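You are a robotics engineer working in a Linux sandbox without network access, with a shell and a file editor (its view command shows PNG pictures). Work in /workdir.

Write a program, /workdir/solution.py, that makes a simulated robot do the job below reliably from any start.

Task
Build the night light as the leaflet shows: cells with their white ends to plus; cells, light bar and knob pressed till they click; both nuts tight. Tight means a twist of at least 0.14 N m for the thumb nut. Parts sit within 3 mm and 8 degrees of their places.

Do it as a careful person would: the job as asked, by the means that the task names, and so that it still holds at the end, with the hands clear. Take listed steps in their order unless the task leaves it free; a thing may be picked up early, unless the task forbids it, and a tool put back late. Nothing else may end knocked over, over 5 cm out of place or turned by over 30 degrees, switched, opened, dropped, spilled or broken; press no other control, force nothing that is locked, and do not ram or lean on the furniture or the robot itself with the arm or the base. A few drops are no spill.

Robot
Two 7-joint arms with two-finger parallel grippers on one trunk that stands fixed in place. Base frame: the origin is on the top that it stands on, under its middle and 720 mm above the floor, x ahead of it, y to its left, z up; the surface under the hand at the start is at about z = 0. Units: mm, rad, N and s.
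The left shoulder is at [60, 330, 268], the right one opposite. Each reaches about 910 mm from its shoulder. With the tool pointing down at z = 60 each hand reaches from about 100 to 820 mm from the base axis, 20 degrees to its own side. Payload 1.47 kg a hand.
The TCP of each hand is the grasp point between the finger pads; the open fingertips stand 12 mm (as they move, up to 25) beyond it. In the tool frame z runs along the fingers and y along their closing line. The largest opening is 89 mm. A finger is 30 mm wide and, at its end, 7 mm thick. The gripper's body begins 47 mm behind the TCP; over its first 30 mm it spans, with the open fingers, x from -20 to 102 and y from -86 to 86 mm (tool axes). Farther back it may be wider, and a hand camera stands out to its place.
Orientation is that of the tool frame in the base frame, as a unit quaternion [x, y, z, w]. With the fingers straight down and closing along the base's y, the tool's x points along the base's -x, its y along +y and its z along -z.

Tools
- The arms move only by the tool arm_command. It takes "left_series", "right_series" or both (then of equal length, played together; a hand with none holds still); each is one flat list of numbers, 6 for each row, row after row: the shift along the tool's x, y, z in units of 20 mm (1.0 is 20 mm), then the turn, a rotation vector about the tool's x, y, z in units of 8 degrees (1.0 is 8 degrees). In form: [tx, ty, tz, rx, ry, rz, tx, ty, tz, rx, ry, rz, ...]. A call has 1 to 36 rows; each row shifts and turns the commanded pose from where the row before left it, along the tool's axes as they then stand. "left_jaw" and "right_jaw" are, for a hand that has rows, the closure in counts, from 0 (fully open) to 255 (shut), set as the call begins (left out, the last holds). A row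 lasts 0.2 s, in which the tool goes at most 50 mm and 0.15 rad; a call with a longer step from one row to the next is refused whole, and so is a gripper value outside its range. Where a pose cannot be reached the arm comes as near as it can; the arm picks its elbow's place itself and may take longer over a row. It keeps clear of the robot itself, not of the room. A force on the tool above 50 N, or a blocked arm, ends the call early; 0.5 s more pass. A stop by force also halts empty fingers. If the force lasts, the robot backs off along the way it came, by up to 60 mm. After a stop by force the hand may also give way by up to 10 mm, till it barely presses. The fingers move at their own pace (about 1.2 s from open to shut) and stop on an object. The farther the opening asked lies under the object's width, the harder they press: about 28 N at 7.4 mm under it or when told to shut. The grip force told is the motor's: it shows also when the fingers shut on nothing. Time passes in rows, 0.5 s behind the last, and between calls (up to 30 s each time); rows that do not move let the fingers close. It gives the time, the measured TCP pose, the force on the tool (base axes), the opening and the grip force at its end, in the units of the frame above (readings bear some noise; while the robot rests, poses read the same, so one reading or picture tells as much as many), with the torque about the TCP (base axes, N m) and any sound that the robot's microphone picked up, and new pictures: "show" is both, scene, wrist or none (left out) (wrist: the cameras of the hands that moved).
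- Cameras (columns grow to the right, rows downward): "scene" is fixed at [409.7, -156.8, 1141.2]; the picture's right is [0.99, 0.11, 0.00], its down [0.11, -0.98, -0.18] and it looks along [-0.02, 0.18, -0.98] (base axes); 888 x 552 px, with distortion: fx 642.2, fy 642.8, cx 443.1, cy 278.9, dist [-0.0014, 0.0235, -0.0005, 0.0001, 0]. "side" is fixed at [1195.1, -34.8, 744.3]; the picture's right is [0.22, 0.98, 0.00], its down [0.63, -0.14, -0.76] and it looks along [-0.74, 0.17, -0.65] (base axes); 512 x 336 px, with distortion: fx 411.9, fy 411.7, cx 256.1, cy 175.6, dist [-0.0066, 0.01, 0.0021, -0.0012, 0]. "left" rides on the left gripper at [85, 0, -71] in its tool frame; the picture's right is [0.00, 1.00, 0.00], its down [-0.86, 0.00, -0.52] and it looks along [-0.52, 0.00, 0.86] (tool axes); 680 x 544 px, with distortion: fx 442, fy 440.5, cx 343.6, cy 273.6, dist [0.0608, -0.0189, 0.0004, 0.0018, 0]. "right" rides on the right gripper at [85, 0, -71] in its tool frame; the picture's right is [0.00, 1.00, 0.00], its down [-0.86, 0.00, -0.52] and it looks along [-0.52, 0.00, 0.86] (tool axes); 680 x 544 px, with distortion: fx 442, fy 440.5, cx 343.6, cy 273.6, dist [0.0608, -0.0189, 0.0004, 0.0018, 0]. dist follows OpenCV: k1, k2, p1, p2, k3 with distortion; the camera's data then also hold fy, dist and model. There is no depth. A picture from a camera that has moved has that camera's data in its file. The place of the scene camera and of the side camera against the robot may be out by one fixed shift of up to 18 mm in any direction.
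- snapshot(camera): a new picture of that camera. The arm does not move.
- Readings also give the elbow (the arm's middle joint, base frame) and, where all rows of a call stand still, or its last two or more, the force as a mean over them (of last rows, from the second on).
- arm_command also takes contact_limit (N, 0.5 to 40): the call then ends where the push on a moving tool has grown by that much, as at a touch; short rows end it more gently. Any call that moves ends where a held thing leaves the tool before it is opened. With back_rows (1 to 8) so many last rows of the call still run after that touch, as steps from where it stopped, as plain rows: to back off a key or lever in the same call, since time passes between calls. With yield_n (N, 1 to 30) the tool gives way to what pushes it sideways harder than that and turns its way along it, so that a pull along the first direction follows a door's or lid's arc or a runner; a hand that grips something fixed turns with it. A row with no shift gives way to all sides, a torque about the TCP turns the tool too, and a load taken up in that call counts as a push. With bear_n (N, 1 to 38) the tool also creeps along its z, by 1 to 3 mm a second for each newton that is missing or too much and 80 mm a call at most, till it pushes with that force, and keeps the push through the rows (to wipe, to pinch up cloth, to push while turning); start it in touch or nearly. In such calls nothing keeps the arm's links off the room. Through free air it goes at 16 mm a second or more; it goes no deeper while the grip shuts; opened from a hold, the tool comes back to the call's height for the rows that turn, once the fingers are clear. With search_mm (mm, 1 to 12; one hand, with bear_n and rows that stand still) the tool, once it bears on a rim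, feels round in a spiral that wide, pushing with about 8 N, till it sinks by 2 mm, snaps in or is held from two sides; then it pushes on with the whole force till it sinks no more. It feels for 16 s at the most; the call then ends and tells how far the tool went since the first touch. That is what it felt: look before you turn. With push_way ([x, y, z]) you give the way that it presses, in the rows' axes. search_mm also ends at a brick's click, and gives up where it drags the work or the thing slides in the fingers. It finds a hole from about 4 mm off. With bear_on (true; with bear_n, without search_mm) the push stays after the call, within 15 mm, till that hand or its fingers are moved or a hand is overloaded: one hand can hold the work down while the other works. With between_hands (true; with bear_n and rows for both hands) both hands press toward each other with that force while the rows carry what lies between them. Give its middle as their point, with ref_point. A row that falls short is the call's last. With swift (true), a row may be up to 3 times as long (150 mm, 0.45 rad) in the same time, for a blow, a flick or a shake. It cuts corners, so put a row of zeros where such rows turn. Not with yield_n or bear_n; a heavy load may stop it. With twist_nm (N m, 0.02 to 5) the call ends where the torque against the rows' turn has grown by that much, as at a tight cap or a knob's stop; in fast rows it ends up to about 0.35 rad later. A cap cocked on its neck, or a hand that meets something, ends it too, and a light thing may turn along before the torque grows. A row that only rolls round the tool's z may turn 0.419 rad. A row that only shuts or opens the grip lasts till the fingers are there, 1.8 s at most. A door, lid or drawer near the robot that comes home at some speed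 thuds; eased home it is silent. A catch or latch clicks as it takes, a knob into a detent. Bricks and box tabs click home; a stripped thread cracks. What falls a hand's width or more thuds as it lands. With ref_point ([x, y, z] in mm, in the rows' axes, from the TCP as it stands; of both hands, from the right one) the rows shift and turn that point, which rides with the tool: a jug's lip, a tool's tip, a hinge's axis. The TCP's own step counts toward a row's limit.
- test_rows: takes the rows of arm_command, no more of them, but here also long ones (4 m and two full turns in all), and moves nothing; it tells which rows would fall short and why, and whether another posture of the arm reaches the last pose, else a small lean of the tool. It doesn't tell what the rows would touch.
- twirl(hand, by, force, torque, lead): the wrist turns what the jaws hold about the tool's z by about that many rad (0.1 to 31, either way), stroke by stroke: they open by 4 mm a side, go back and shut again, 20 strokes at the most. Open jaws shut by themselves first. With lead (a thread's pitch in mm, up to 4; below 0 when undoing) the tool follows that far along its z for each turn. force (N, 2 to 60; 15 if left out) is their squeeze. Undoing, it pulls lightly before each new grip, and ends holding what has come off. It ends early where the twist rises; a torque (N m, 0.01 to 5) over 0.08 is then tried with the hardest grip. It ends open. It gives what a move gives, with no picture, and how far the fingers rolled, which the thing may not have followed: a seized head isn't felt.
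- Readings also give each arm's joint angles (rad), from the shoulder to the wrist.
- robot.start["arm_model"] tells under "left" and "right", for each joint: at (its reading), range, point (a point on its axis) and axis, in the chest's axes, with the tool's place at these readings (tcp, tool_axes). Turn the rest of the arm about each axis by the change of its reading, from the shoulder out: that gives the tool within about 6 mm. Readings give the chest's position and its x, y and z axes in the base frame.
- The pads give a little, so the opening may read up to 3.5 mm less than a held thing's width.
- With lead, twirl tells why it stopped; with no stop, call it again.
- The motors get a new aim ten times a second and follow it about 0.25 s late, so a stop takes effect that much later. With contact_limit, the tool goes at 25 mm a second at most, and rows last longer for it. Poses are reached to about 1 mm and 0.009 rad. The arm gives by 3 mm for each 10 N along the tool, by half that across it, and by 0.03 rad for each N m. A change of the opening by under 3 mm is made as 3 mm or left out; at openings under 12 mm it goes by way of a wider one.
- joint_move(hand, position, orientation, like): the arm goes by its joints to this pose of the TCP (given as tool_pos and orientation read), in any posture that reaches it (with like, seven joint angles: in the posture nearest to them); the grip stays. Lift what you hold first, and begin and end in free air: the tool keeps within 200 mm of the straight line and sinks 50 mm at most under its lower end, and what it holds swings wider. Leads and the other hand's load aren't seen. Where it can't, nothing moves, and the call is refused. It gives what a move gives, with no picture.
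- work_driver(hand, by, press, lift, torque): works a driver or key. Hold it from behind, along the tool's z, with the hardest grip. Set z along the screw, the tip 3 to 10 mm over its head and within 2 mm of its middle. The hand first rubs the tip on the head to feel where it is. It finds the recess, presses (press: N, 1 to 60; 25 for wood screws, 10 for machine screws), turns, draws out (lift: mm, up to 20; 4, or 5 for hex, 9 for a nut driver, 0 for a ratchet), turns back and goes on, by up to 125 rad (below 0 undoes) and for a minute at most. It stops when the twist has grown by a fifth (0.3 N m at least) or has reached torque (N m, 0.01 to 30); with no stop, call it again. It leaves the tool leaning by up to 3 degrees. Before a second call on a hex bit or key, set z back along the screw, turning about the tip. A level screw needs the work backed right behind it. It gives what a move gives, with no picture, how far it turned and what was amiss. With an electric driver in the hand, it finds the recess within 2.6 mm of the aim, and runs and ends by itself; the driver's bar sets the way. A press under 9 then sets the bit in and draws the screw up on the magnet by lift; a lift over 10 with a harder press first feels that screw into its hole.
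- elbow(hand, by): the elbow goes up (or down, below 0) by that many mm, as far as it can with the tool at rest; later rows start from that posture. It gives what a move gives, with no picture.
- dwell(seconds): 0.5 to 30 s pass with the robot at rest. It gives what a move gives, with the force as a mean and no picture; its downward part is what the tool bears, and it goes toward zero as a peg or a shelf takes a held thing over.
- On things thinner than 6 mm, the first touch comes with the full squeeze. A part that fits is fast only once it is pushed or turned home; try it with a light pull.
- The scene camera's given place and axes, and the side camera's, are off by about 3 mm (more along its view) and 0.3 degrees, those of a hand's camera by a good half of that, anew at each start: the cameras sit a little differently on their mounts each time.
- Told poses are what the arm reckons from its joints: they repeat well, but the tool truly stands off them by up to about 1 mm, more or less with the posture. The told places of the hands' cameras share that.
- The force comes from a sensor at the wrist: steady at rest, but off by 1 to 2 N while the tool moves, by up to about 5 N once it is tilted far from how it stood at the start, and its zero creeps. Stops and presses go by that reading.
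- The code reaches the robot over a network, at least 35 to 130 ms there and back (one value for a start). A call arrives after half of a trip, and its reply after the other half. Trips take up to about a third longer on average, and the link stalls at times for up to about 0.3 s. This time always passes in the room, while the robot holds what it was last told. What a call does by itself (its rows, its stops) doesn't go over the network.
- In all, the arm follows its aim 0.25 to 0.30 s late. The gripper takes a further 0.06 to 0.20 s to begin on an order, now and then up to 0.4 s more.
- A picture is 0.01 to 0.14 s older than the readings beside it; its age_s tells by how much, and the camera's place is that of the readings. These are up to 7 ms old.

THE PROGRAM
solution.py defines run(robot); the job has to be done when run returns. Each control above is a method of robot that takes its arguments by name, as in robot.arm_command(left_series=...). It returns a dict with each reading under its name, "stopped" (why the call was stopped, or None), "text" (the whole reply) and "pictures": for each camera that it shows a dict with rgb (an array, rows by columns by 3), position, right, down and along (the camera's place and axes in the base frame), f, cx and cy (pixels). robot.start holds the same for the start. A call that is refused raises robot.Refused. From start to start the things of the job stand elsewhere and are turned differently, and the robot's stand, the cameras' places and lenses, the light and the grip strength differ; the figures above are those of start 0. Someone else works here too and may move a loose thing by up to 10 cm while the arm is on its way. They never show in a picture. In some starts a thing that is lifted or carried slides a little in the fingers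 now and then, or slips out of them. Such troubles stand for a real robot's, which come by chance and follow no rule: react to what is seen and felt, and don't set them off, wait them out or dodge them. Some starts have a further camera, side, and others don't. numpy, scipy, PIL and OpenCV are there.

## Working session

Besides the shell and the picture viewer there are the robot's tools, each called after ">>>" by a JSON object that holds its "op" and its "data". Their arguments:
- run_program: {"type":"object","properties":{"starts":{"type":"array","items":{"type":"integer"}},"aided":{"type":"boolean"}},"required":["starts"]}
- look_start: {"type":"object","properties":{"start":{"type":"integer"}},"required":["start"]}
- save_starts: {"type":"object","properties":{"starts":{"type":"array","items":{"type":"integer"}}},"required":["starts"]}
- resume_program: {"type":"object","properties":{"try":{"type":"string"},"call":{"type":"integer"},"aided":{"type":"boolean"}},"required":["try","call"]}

Start 0 reads:
clock: 0.0
left_tool_pos: [390.4, 556.1, 315.5]
left_orientation: [0.0, 1.0, 0.001, 0.0]
left_ft_force: [0.0, 0.0, 0.0]
left_moment: [0.0, 0.0, 0.0]
left_finger_gap: 88.8
left_grasp_force: 0.1
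left_joint angles: [-0.66, -0.269, 0.051, 2.068, 0.014, 1.34, 2.529]
left_elbow: [40.0, 310.9, 564.0]
right_tool_pos: [380.1, -264.1, 325.7]
right_orientation: [0.0, 1.0, 0.0, 0.0]
right_ft_force: [0.0, 0.0, 0.0]
right_moment: [0.0, 0.0, 0.0]
right_finger_gap: 88.8
right_grasp_force: 0.0
right_joint angles: [1.089, -0.689, -0.627, 2.224, -0.382, 1.511, -2.538]
right_elbow: [15.9, -480.2, 521.1]
chest position: [0.0, -0.2, 268.1]
chest axes: [[1.0, -0.0002, 0.0], [0.0002, 1.0, 0.0], [0.0, 0.0, 1.0]]
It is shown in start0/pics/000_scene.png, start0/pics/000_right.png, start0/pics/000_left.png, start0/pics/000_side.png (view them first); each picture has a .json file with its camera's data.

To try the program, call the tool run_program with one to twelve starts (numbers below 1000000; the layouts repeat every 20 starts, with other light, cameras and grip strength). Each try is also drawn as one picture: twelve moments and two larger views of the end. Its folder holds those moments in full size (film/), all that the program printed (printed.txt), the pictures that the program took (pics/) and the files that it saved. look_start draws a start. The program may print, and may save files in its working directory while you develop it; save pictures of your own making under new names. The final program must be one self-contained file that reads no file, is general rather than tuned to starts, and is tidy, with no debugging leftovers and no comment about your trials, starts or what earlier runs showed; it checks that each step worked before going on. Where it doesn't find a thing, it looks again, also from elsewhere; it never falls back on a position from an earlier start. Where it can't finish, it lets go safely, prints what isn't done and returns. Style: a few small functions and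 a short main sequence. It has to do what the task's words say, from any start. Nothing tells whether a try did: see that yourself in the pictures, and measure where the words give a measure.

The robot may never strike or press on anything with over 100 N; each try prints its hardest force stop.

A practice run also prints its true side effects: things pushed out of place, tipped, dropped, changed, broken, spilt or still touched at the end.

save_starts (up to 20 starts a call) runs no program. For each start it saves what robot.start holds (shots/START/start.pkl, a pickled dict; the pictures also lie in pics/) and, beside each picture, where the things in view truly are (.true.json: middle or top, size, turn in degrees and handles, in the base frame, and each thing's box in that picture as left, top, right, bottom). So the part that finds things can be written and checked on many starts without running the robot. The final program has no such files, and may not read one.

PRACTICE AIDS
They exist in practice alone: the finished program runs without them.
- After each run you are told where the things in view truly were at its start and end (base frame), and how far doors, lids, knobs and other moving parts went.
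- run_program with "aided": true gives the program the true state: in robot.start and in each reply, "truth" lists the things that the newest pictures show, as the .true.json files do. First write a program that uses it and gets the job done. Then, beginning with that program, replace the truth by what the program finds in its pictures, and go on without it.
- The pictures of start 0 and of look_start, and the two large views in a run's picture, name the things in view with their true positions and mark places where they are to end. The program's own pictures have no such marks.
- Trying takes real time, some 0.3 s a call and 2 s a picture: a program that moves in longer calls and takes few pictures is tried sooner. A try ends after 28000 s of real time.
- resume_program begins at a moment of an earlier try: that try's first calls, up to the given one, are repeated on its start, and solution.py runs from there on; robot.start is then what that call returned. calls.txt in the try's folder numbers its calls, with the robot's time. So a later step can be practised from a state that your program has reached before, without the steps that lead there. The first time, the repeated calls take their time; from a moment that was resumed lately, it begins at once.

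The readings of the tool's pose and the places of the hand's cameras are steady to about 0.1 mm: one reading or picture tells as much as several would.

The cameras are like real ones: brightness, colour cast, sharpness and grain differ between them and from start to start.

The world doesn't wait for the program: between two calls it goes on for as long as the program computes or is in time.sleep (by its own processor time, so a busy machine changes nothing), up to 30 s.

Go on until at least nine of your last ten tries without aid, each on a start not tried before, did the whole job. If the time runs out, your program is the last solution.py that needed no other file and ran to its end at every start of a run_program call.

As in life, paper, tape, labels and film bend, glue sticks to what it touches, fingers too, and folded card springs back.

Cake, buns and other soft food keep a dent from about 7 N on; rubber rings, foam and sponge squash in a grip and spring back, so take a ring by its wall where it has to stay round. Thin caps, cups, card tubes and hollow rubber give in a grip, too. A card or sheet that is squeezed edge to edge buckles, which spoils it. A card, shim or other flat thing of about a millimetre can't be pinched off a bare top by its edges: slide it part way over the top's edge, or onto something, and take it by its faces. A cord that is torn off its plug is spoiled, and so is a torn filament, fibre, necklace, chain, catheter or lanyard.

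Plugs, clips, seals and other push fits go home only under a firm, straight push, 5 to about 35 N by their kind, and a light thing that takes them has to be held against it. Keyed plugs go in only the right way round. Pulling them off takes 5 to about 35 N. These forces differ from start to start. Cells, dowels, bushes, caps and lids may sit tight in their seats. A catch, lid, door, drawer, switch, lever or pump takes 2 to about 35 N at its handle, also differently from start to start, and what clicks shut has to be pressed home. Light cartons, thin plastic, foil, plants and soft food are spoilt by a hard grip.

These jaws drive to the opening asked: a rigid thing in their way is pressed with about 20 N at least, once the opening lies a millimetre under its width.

```bash
cd /workdir; ls -laR . | head -60; cat start0/pics/*.json; nproc; free -g; python3 -c "import cv2, scipy, numpy; print(cv2.__version__, scipy.__version__, numpy.__version__)"
```

```text
.:
total 16
drwxr-xr-x  4 agent agent 4096 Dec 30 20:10 .
drwxr-xr-x 22 root  root  4096 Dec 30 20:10 ..
drwxr-xr-x  2 agent agent 4096 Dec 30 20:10 pics
drwxr-xr-x  3 agent agent 4096 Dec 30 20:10 start0

./pics:
total 8
drwxr-xr-x 2 agent agent 4096 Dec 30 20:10 .
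drwxr-xr-x 4 agent agent 4096 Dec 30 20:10 ..

./start0:
total 12
drwxr-xr-x 3 agent agent 4096 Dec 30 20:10 .
drwxr-xr-x 4 agent agent 4096 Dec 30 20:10 ..
drwxr-xr-x 2 agent agent 4096 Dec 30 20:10 pics

./start0/pics:
total 2060
drwxr-xr-x 2 agent agent   4096 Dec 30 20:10 .
drwxr-xr-x 3 agent agent   4096 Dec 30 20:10 ..
-rw-r--r-- 1 agent agent    267 Jan  1  1970 000_left.json
-rw-r--r-- 1 agent agent 451057 Jan  1  1970 000_left.png
-rw-r--r-- 1 agent agent    273 Jan  1  1970 000_right.json
-rw-r--r-- 1 agent agent 526330 Jan  1  1970 000_right.png
-rw-r--r-- 1 agent agent    275 Jan  1  1970 000_scene.json
-rw-r--r-- 1 agent agent 807078 Jan  1  1970 000_scene.png
-rw-r--r-- 1 agent agent    272 Jan  1  1970 000_side.json
-rw-r--r-- 1 agent agent 288543 Jan  1  1970 000_side.png
{"position": [305.5, 555.5, 385.1], "right": [0.0005, 1.0, 0.0011], "down": [0.856, -0.001, 0.5169], "along": [0.5169, 0.0007, -0.856], "f": 442.0, "cx": 343.6, "cy": 273.6, "fy": 440.5, "dist": [0.0608, -0.0189, 0.0004, 0.0018, 0], "model": "radial", "age_s": 0.051}{"position": [294.8, -264.3, 396.9], "right": [0.0008, 1.0, -0.0002], "down": [0.8564, -0.0007, 0.5163], "along": [0.5163, -0.0005, -0.8564], "f": 442.0, "cx": 343.6, "cy": 273.6, "fy": 440.5, "dist": [0.0608, -0.0189, 0.0004, 0.0018, 0], "model": "radial", "age_s": 0.044}{"position": [409.7, -156.8, 1141.2], "right": [0.9939, 0.1101, 0.0], "down": [0.1083, -0.9776, -0.1806], "along": [-0.0199, 0.1795, -0.9836], "f": 642.2, "cx": 443.1, "cy": 278.9, "fy": 642.8, "dist": [-0.0014, 0.0235, -0.0005, 0.0001, 0], "model": "radial", "age_s": 0.095}{"position": [1195.1, -34.8, 744.3], "right": [0.2186, 0.9758, 0.0], "down": [0.6329, -0.1418, -0.7612], "along": [-0.7427, 0.1664, -0.6486], "f": 411.9, "cx": 256.1, "cy": 175.6, "fy": 411.7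, "dist": [-0.0066, 0.01, 0.0021, -0.0012, 0], "model": "radial", "age_s": 0.077}2
               total        used        free      shared  buff/cache   available
Mem:               3           0           3           0           0           3
Swap:              0           0           0
4.12.0 1.16.1 2.3.5
```

View /workdir/start0/pics/000_scene.png

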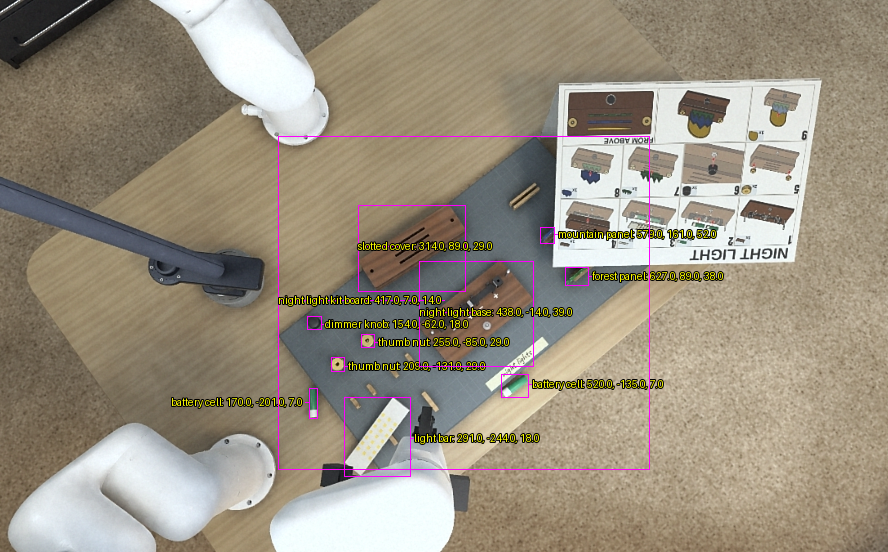

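View /workdir/start0/pics/000_right.png

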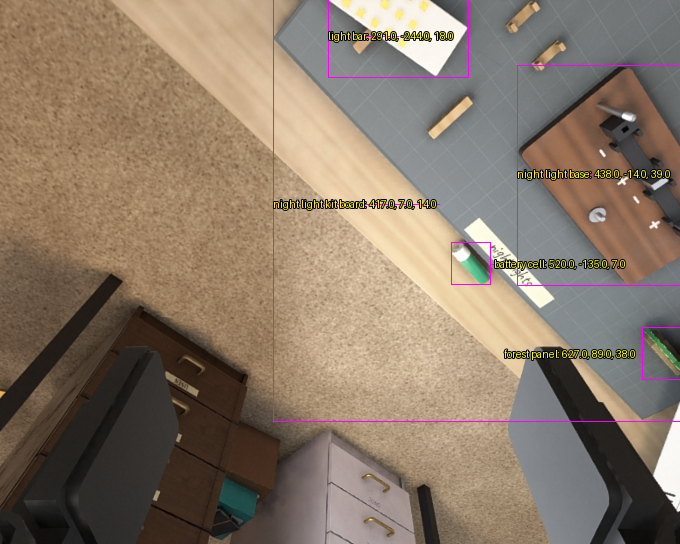

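View /workdir/start0/pics/000_left.png

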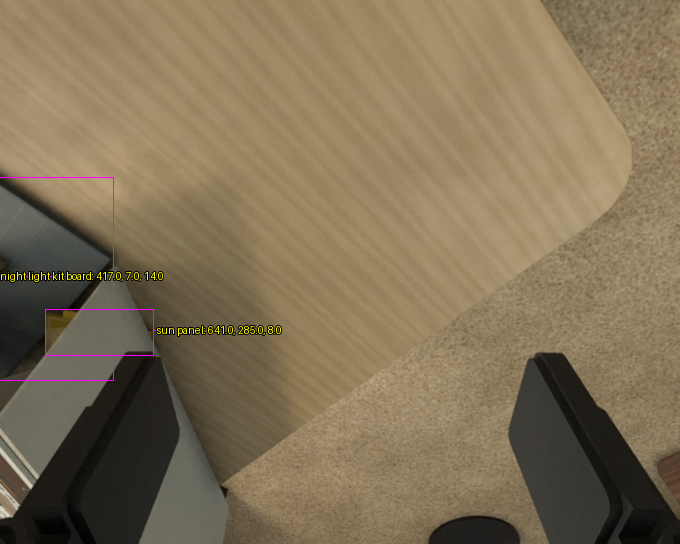

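View /workdir/start0/pics/000_side.png

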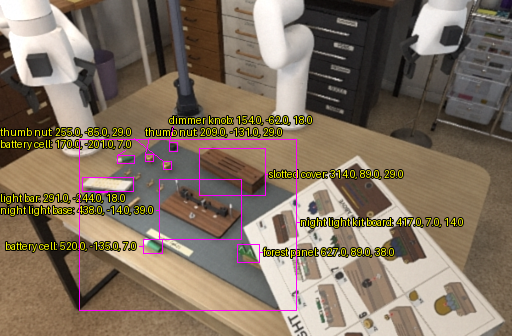

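>>> {"op": "save_starts", "data": {"starts": [0,1,2,3,4,5,6,7,8,9,10,11,12,13,14,15,16,17,18,19]}}

```text
shots/0: start.pkl, pics/000_scene.true.json, pics/000_right.true.json, pics/000_left.true.json, pics/000_side.true.json
shots/1: start.pkl, pics/000_scene.true.json, pics/000_right.true.json, pics/000_left.true.json, pics/000_side.true.json
shots/2: start.pkl, pics/000_scene.true.json, pics/000_right.true.json, pics/000_left.true.json, pics/000_side.true.json
shots/3: start.pkl, pics/000_scene.true.json, pics/000_right.true.json, pics/000_left.true.json, pics/000_side.true.json
shots/4: start.pkl, pics/000_scene.true.json, pics/000_right.true.json, pics/000_left.true.json, pics/000_side.true.json
shots/5: start.pkl, pics/000_scene.true.json, pics/000_right.true.json, pics/000_left.true.json, pics/000_side.true.json
shots/6: start.pkl, pics/000_scene.true.json, pics/000_right.true.json, pics/000_left.true.json, pics/000_side.true.json
shots/7: start.pkl, pics/000_scene.true.json, pics/000_right.true.json, pics/000_left.true.json, pics/000_side.true.json
shots/8: start.pkl, pics/000_scene.true.json, pics/000_right.true.json, pics/000_left.true.json, pics/000_side.true.json
shots/9: start.pkl, pics/000_scene.true.json, pics/000_right.true.json, pics/000_left.true.json, pics/000_side.true.json
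shots/10: start.pkl, pics/000_scene.true.json, pics/000_right.true.json, pics/000_left.true.json, pics/000_side.true.json
shots/11: start.pkl, pics/000_scene.true.json, pics/000_right.true.json, pics/000_left.true.json, pics/000_side.true.json
shots/12: start.pkl, pics/000_scene.true.json, pics/000_right.true.json, pics/000_left.true.json, pics/000_side.true.json
shots/13: start.pkl, pics/000_scene.true.json, pics/000_right.true.json, pics/000_left.true.json, pics/000_side.true.json
shots/14: start.pkl, pics/000_scene.true.json, pics/000_right.true.json, pics/000_left.true.json, pics/000_side.true.json
shots/15: start.pkl, pics/000_scene.true.json, pics/000_right.true.json, pics/000_left.true.json, pics/000_side.true.json
shots/16: start.pkl, pics/000_scene.true.json, pics/000_right.true.json, pics/000_left.true.json, pics/000_side.true.json
shots/17: start.pkl, pics/000_scene.true.json, pics/000_right.true.json, pics/000_left.true.json, pics/000_side.true.json
shots/18: start.pkl, pics/000_scene.true.json, pics/000_right.true.json, pics/000_left.true.json, pics/000_side.true.json
shots/19: start.pkl, pics/000_scene.true.json, pics/000_right.true.json, pics/000_left.true.json, pics/000_side.true.json
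```

```bash
cd /workdir; ls shots/0 shots/0/pics; cat shots/0/pics/000_scene.true.json; python3 -c "
import pickle
d=pickle.load(open('shots/0/start.pkl','rb'))
for k,v in d.items():
    if k=='pictures':
        for c,p in v.items(): print(c,{a:(b if a!='rgb' else b.shape) for a,b in p.items()})
    else: print(k,v)
"
```

```text
shots/0:
pics
start.pkl

shots/0/pics:
000_left.json
000_left.png
000_left.true.json
000_right.json
000_right.png
000_right.true.json
000_scene.json
000_scene.png
000_scene.true.json
000_side.json
000_side.png
000_side.true.json
{"time_s": 0.0, "things": [{"name": "slotted cover", "centre": [314.0, 89.0, 29.0], "size": [190.0, 58.0, 38.0], "yaw": 39.0, "tilt": 0, "foot_top_z": [10.0, 48.0], "box": [358, 205, 465, 291]}, {"name": "forest panel", "centre": [627.0, 89.0, 38.0], "size": [100.0, 4.0, 56.0], "yaw": 46.0, "tilt": 1, "foot_top_z": [10.0, 66.0], "box": [565, 267, 588, 285]}, {"name": "mountain panel", "centre": [579.0, 161.0, 52.0], "size": [100.0, 4.0, 83.0], "yaw": 45.0, "tilt": 0, "foot_top_z": [10.0, 94.0], "box": [540, 227, 554, 243]}, {"name": "sun panel", "centre": [641.0, 285.0, 8.0], "size": [100.0, 4.0, 116.0], "yaw": 71.0, "tilt": 90, "foot_top_z": [0.0, 16.0]}, {"name": "battery cell", "centre": [170.0, -201.0, 7.0], "size": [49.0, 14.0, 14.0], "yaw": -79.0, "tilt": 0, "foot_top_z": [0.0, 14.0], "box": [309, 388, 317, 418]}, {"name": "battery cell", "centre": [520.0, -135.0, 7.0], "size": [49.0, 14.0, 14.0], "yaw": -138.0, "tilt": 18, "foot_top_z": [-2.0, 16.0], "box": [501, 374, 528, 397]}, {"name": "light bar", "centre": [291.0, -244.0, 18.0], "size": [140.0, 36.0, 14.0], "yaw": -121.0, "tilt": 10, "foot_top_z": [-2.0, 37.0], "box": [344, 397, 410, 476]}, {"name": "thumb nut", "centre": [209.0, -131.0, 29.0], "size": [22.0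, 21.0, 14.0], "yaw": 45.0, "tilt": 0, "foot_top_z": [22.0, 36.0], "box": [331, 357, 344, 371]}, {"name": "thumb nut", "centre": [255.0, -85.0, 29.0], "size": [22.0, 21.0, 14.0], "yaw": 45.0, "tilt": 0, "foot_top_z": [22.0, 36.0], "box": [361, 334, 374, 347]}, {"name": "dimmer knob", "centre": [154.0, -62.0, 18.0], "size": [22.0, 21.0, 16.0], "yaw": 86.0, "tilt": 0, "foot_top_z": [10.0, 26.0], "box": [307, 316, 321, 329]}, {"name": "night light base", "centre": [438.0, -14.0, 39.0], "size": [190.0, 94.0, 58.0], "yaw": 45.0, "tilt": 0, "foot_top_z": [10.0, 68.0], "box": [419, 261, 533, 366]}, {"name": "night light kit board", "centre": [417.0, 7.0, 14.0], "size": [600.0, 320.0, 27.0], "yaw": 45.0, "tilt": 0, "foot_top_z": [0.0, 27.0], "box": [278, 136, 649, 469]}]}stopped None
text clock: 0.0
left_tool_pos: [390.4, 556.1, 315.5]
left_orientation: [0.0, 1.0, 0.001, 0.0]
left_ft_force: [0.0, 0.0, 0.0]
left_moment: [0.0, 0.0, 0.0]
left_finger_gap: 88.8
left_grasp_force: 0.1
left_joint angles: [-0.66, -0.269, 0.051, 2.068, 0.014, 1.34, 2.529]
left_elbow: [40.0, 310.9, 564.0]
right_tool_pos: [380.1, -264.1, 325.7]
right_orientation: [0.0, 1.0, 0.0, 0.0]
right_ft_force: [0.0, 0.0, 0.0]
right_moment: [0.0, 0.0, 0.0]
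right_finger_gap: 88.8
right_grasp_force: 0.0
right_joint angles: [1.089, -0.689, -0.627, 2.224, -0.382, 1.511, -2.538]
right_elbow: [15.9, -480.2, 521.1]
chest position: [0.0, -0.2, 268.1]
chest axes: [[1.0, -0.0002, 0.0], [0.0002, 1.0, 0.0], [0.0, 0.0, 1.0]]
clock 0.0
left_tool_pos [390.4, 556.1, 315.5]
left_orientation [0.0, 1.0, 0.001, 0.0]
left_ft_force [0.0, 0.0, 0.0]
left_moment [0.0, 0.0, 0.0]
left_finger_gap 88.8
left_grasp_force 0.1
left_joint angles [-0.66, -0.269, 0.051, 2.068, 0.014, 1.34, 2.529]
left_elbow [40.0, 310.9, 564.0]
right_tool_pos [380.1, -264.1, 325.7]
right_orientation [0.0, 1.0, 0.0, 0.0]
right_ft_force [0.0, 0.0, 0.0]
right_moment [0.0, 0.0, 0.0]
right_finger_gap 88.8
right_grasp_force 0.0
right_joint angles [1.089, -0.689, -0.627, 2.224, -0.382, 1.511, -2.538]
right_elbow [15.9, -480.2, 521.1]
chest position [0.0, -0.2, 268.1]
chest axes [[1.0, -0.0002, 0.0], [0.0002, 1.0, 0.0], [0.0, 0.0, 1.0]]
scene {'position': array([ 409.7, -156.8, 1141.2]), 'right': array([0.9939, 0.1101, 0.    ]), 'down': array([ 0.1083, -0.9776, -0.1806]), 'along': array([-0.0199,  0.1795, -0.9836]), 'f': 642.2, 'cx': 443.1, 'cy': 278.9, 'fy': 642.8, 'dist': array([-0.0014,  0.0235, -0.0005,  0.0001,  0.    ]), 'model': 'radial', 'age_s': 0.095, 'rgb': (552, 888, 3)}
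right {'position': array([ 294.8, -264.3,  396.9]), 'right': array([ 8.e-04,  1.e+00, -2.e-04]), 'down': array([ 8.564e-01, -7.000e-04,  5.163e-01]), 'along': array([ 5.163e-01, -5.000e-04, -8.564e-01]), 'f': 442.0, 'cx': 343.6, 'cy': 273.6, 'fy': 440.5, 'dist': array([ 0.0608, -0.0189,  0.0004,  0.0018,  0.    ]), 'model': 'radial', 'age_s': 0.044, 'rgb': (544, 680, 3)}
left {'position': array([305.5, 555.5, 385.1]), 'right': array([5.0e-04, 1.0e+00, 1.1e-03]), 'down': array([ 0.856 , -0.001 ,  0.5169]), 'along': array([ 5.169e-01,  7.000e-04, -8.560e-01]), 'f': 442.0, 'cx': 343.6, 'cy': 273.6, 'fy': 440.5, 'dist': array([ 0.0608, -0.0189,  0.0004,  0.0018,  0.    ]), 'model': 'radial', 'age_s': 0.051, 'rgb': (544, 680, 3)}
side {'position': array([1195.1,  -34.8,  744.3]), 'right': array([0.2186, 0.9758, 0.    ]), 'down': array([ 0.6329, -0.1418, -0.7612]), 'along': array([-0.7427,  0.1664, -0.6486]), 'f': 411.9, 'cx': 256.1, 'cy': 175.6, 'fy': 411.7, 'dist': array([-0.0066,  0.01  ,  0.0021, -0.0012,  0.    ]), 'model': 'radial', 'age_s': 0.077, 'rgb': (336, 512, 3)}
arm_model {'left': {'at': [-0.65904, -0.26878, 0.05114, 2.06822, 0.01326, 1.34094, 2.52898], 'range': [[-3.05433, 3.05433], [-2.02458, 2.05949], [-3.05433, 3.05433], [-0.05236, 3.15905], [-3.05433, 3.05433], [-1.65806, 3.10669], [-3.05433, 3.05433]], 'point': [[60.0, 330.0, 0.0], [60.0, 330.0, 0.0], [-1.5, 282.3, 282.5], [40.1, 311.2, 296.4], [327.9, 512.3, 294.2], [327.9, 512.3, 294.2], [390.2, 556.1, 197.2]], 'axis': [[0.0, 0.0, -1.0], [-0.6124, 0.7906, 0.0], [0.21, 0.1626, -0.9641], [-0.5726, 0.8197, 0.0136], [-0.7966, -0.5602, 0.227], [-0.5751, 0.8181, 0.0006], [-0.0004, -0.0011, 1.0]], 'slides': [False, False, False, False, False, False, False], 'tcp': [390.2, 556.3, 47.4], 'tool_axes': [[-1.0, -0.0001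, -0.0004], [-0.0001, 1.0, 0.0011], [0.0004, 0.0011, -1.0]]}, 'right': {'at': [1.08978, -0.68888, -0.62657, 2.2239, -0.38258, 1.51076, -2.53684], 'range': [[-3.05433, 3.05433], [-2.02458, 2.05949], [-3.05433, 3.05433], [-0.05236, 3.15905], [-3.05433, 3.05433], [-1.65806, 3.10669], [-3.05433, 3.05433]], 'point': [[60.0, -330.0, 0.0], [60.0, -330.0, 0.0], [-26.2, -495.1, 226.2], [16.3, -480.2, 253.3], [317.6, -307.3, 304.4], [317.6, -307.3, 304.4], [380.1, -264.1, 207.4]], 'axis': [[0.0, 0.0, 1.0], [-0.8865, 0.4627, 0.0], [-0.2941, -0.5635, 0.772], [-0.5087, 0.7761, 0.3727], [0.8214, 0.5672, -0.0601], [-0.5682, 0.8229, 0.0001], [-0.0002, 0.0, -1.0]], 'slides': [False, False, False, False, False, False, False], 'tcp': [380.1, -264.1, 57.6], 'tool_axes': [[-1.0, 0.0003, 0.0002], [0.0003, 1.0, 0.0], [-0.0002, 0.0, -1.0]]}}
```

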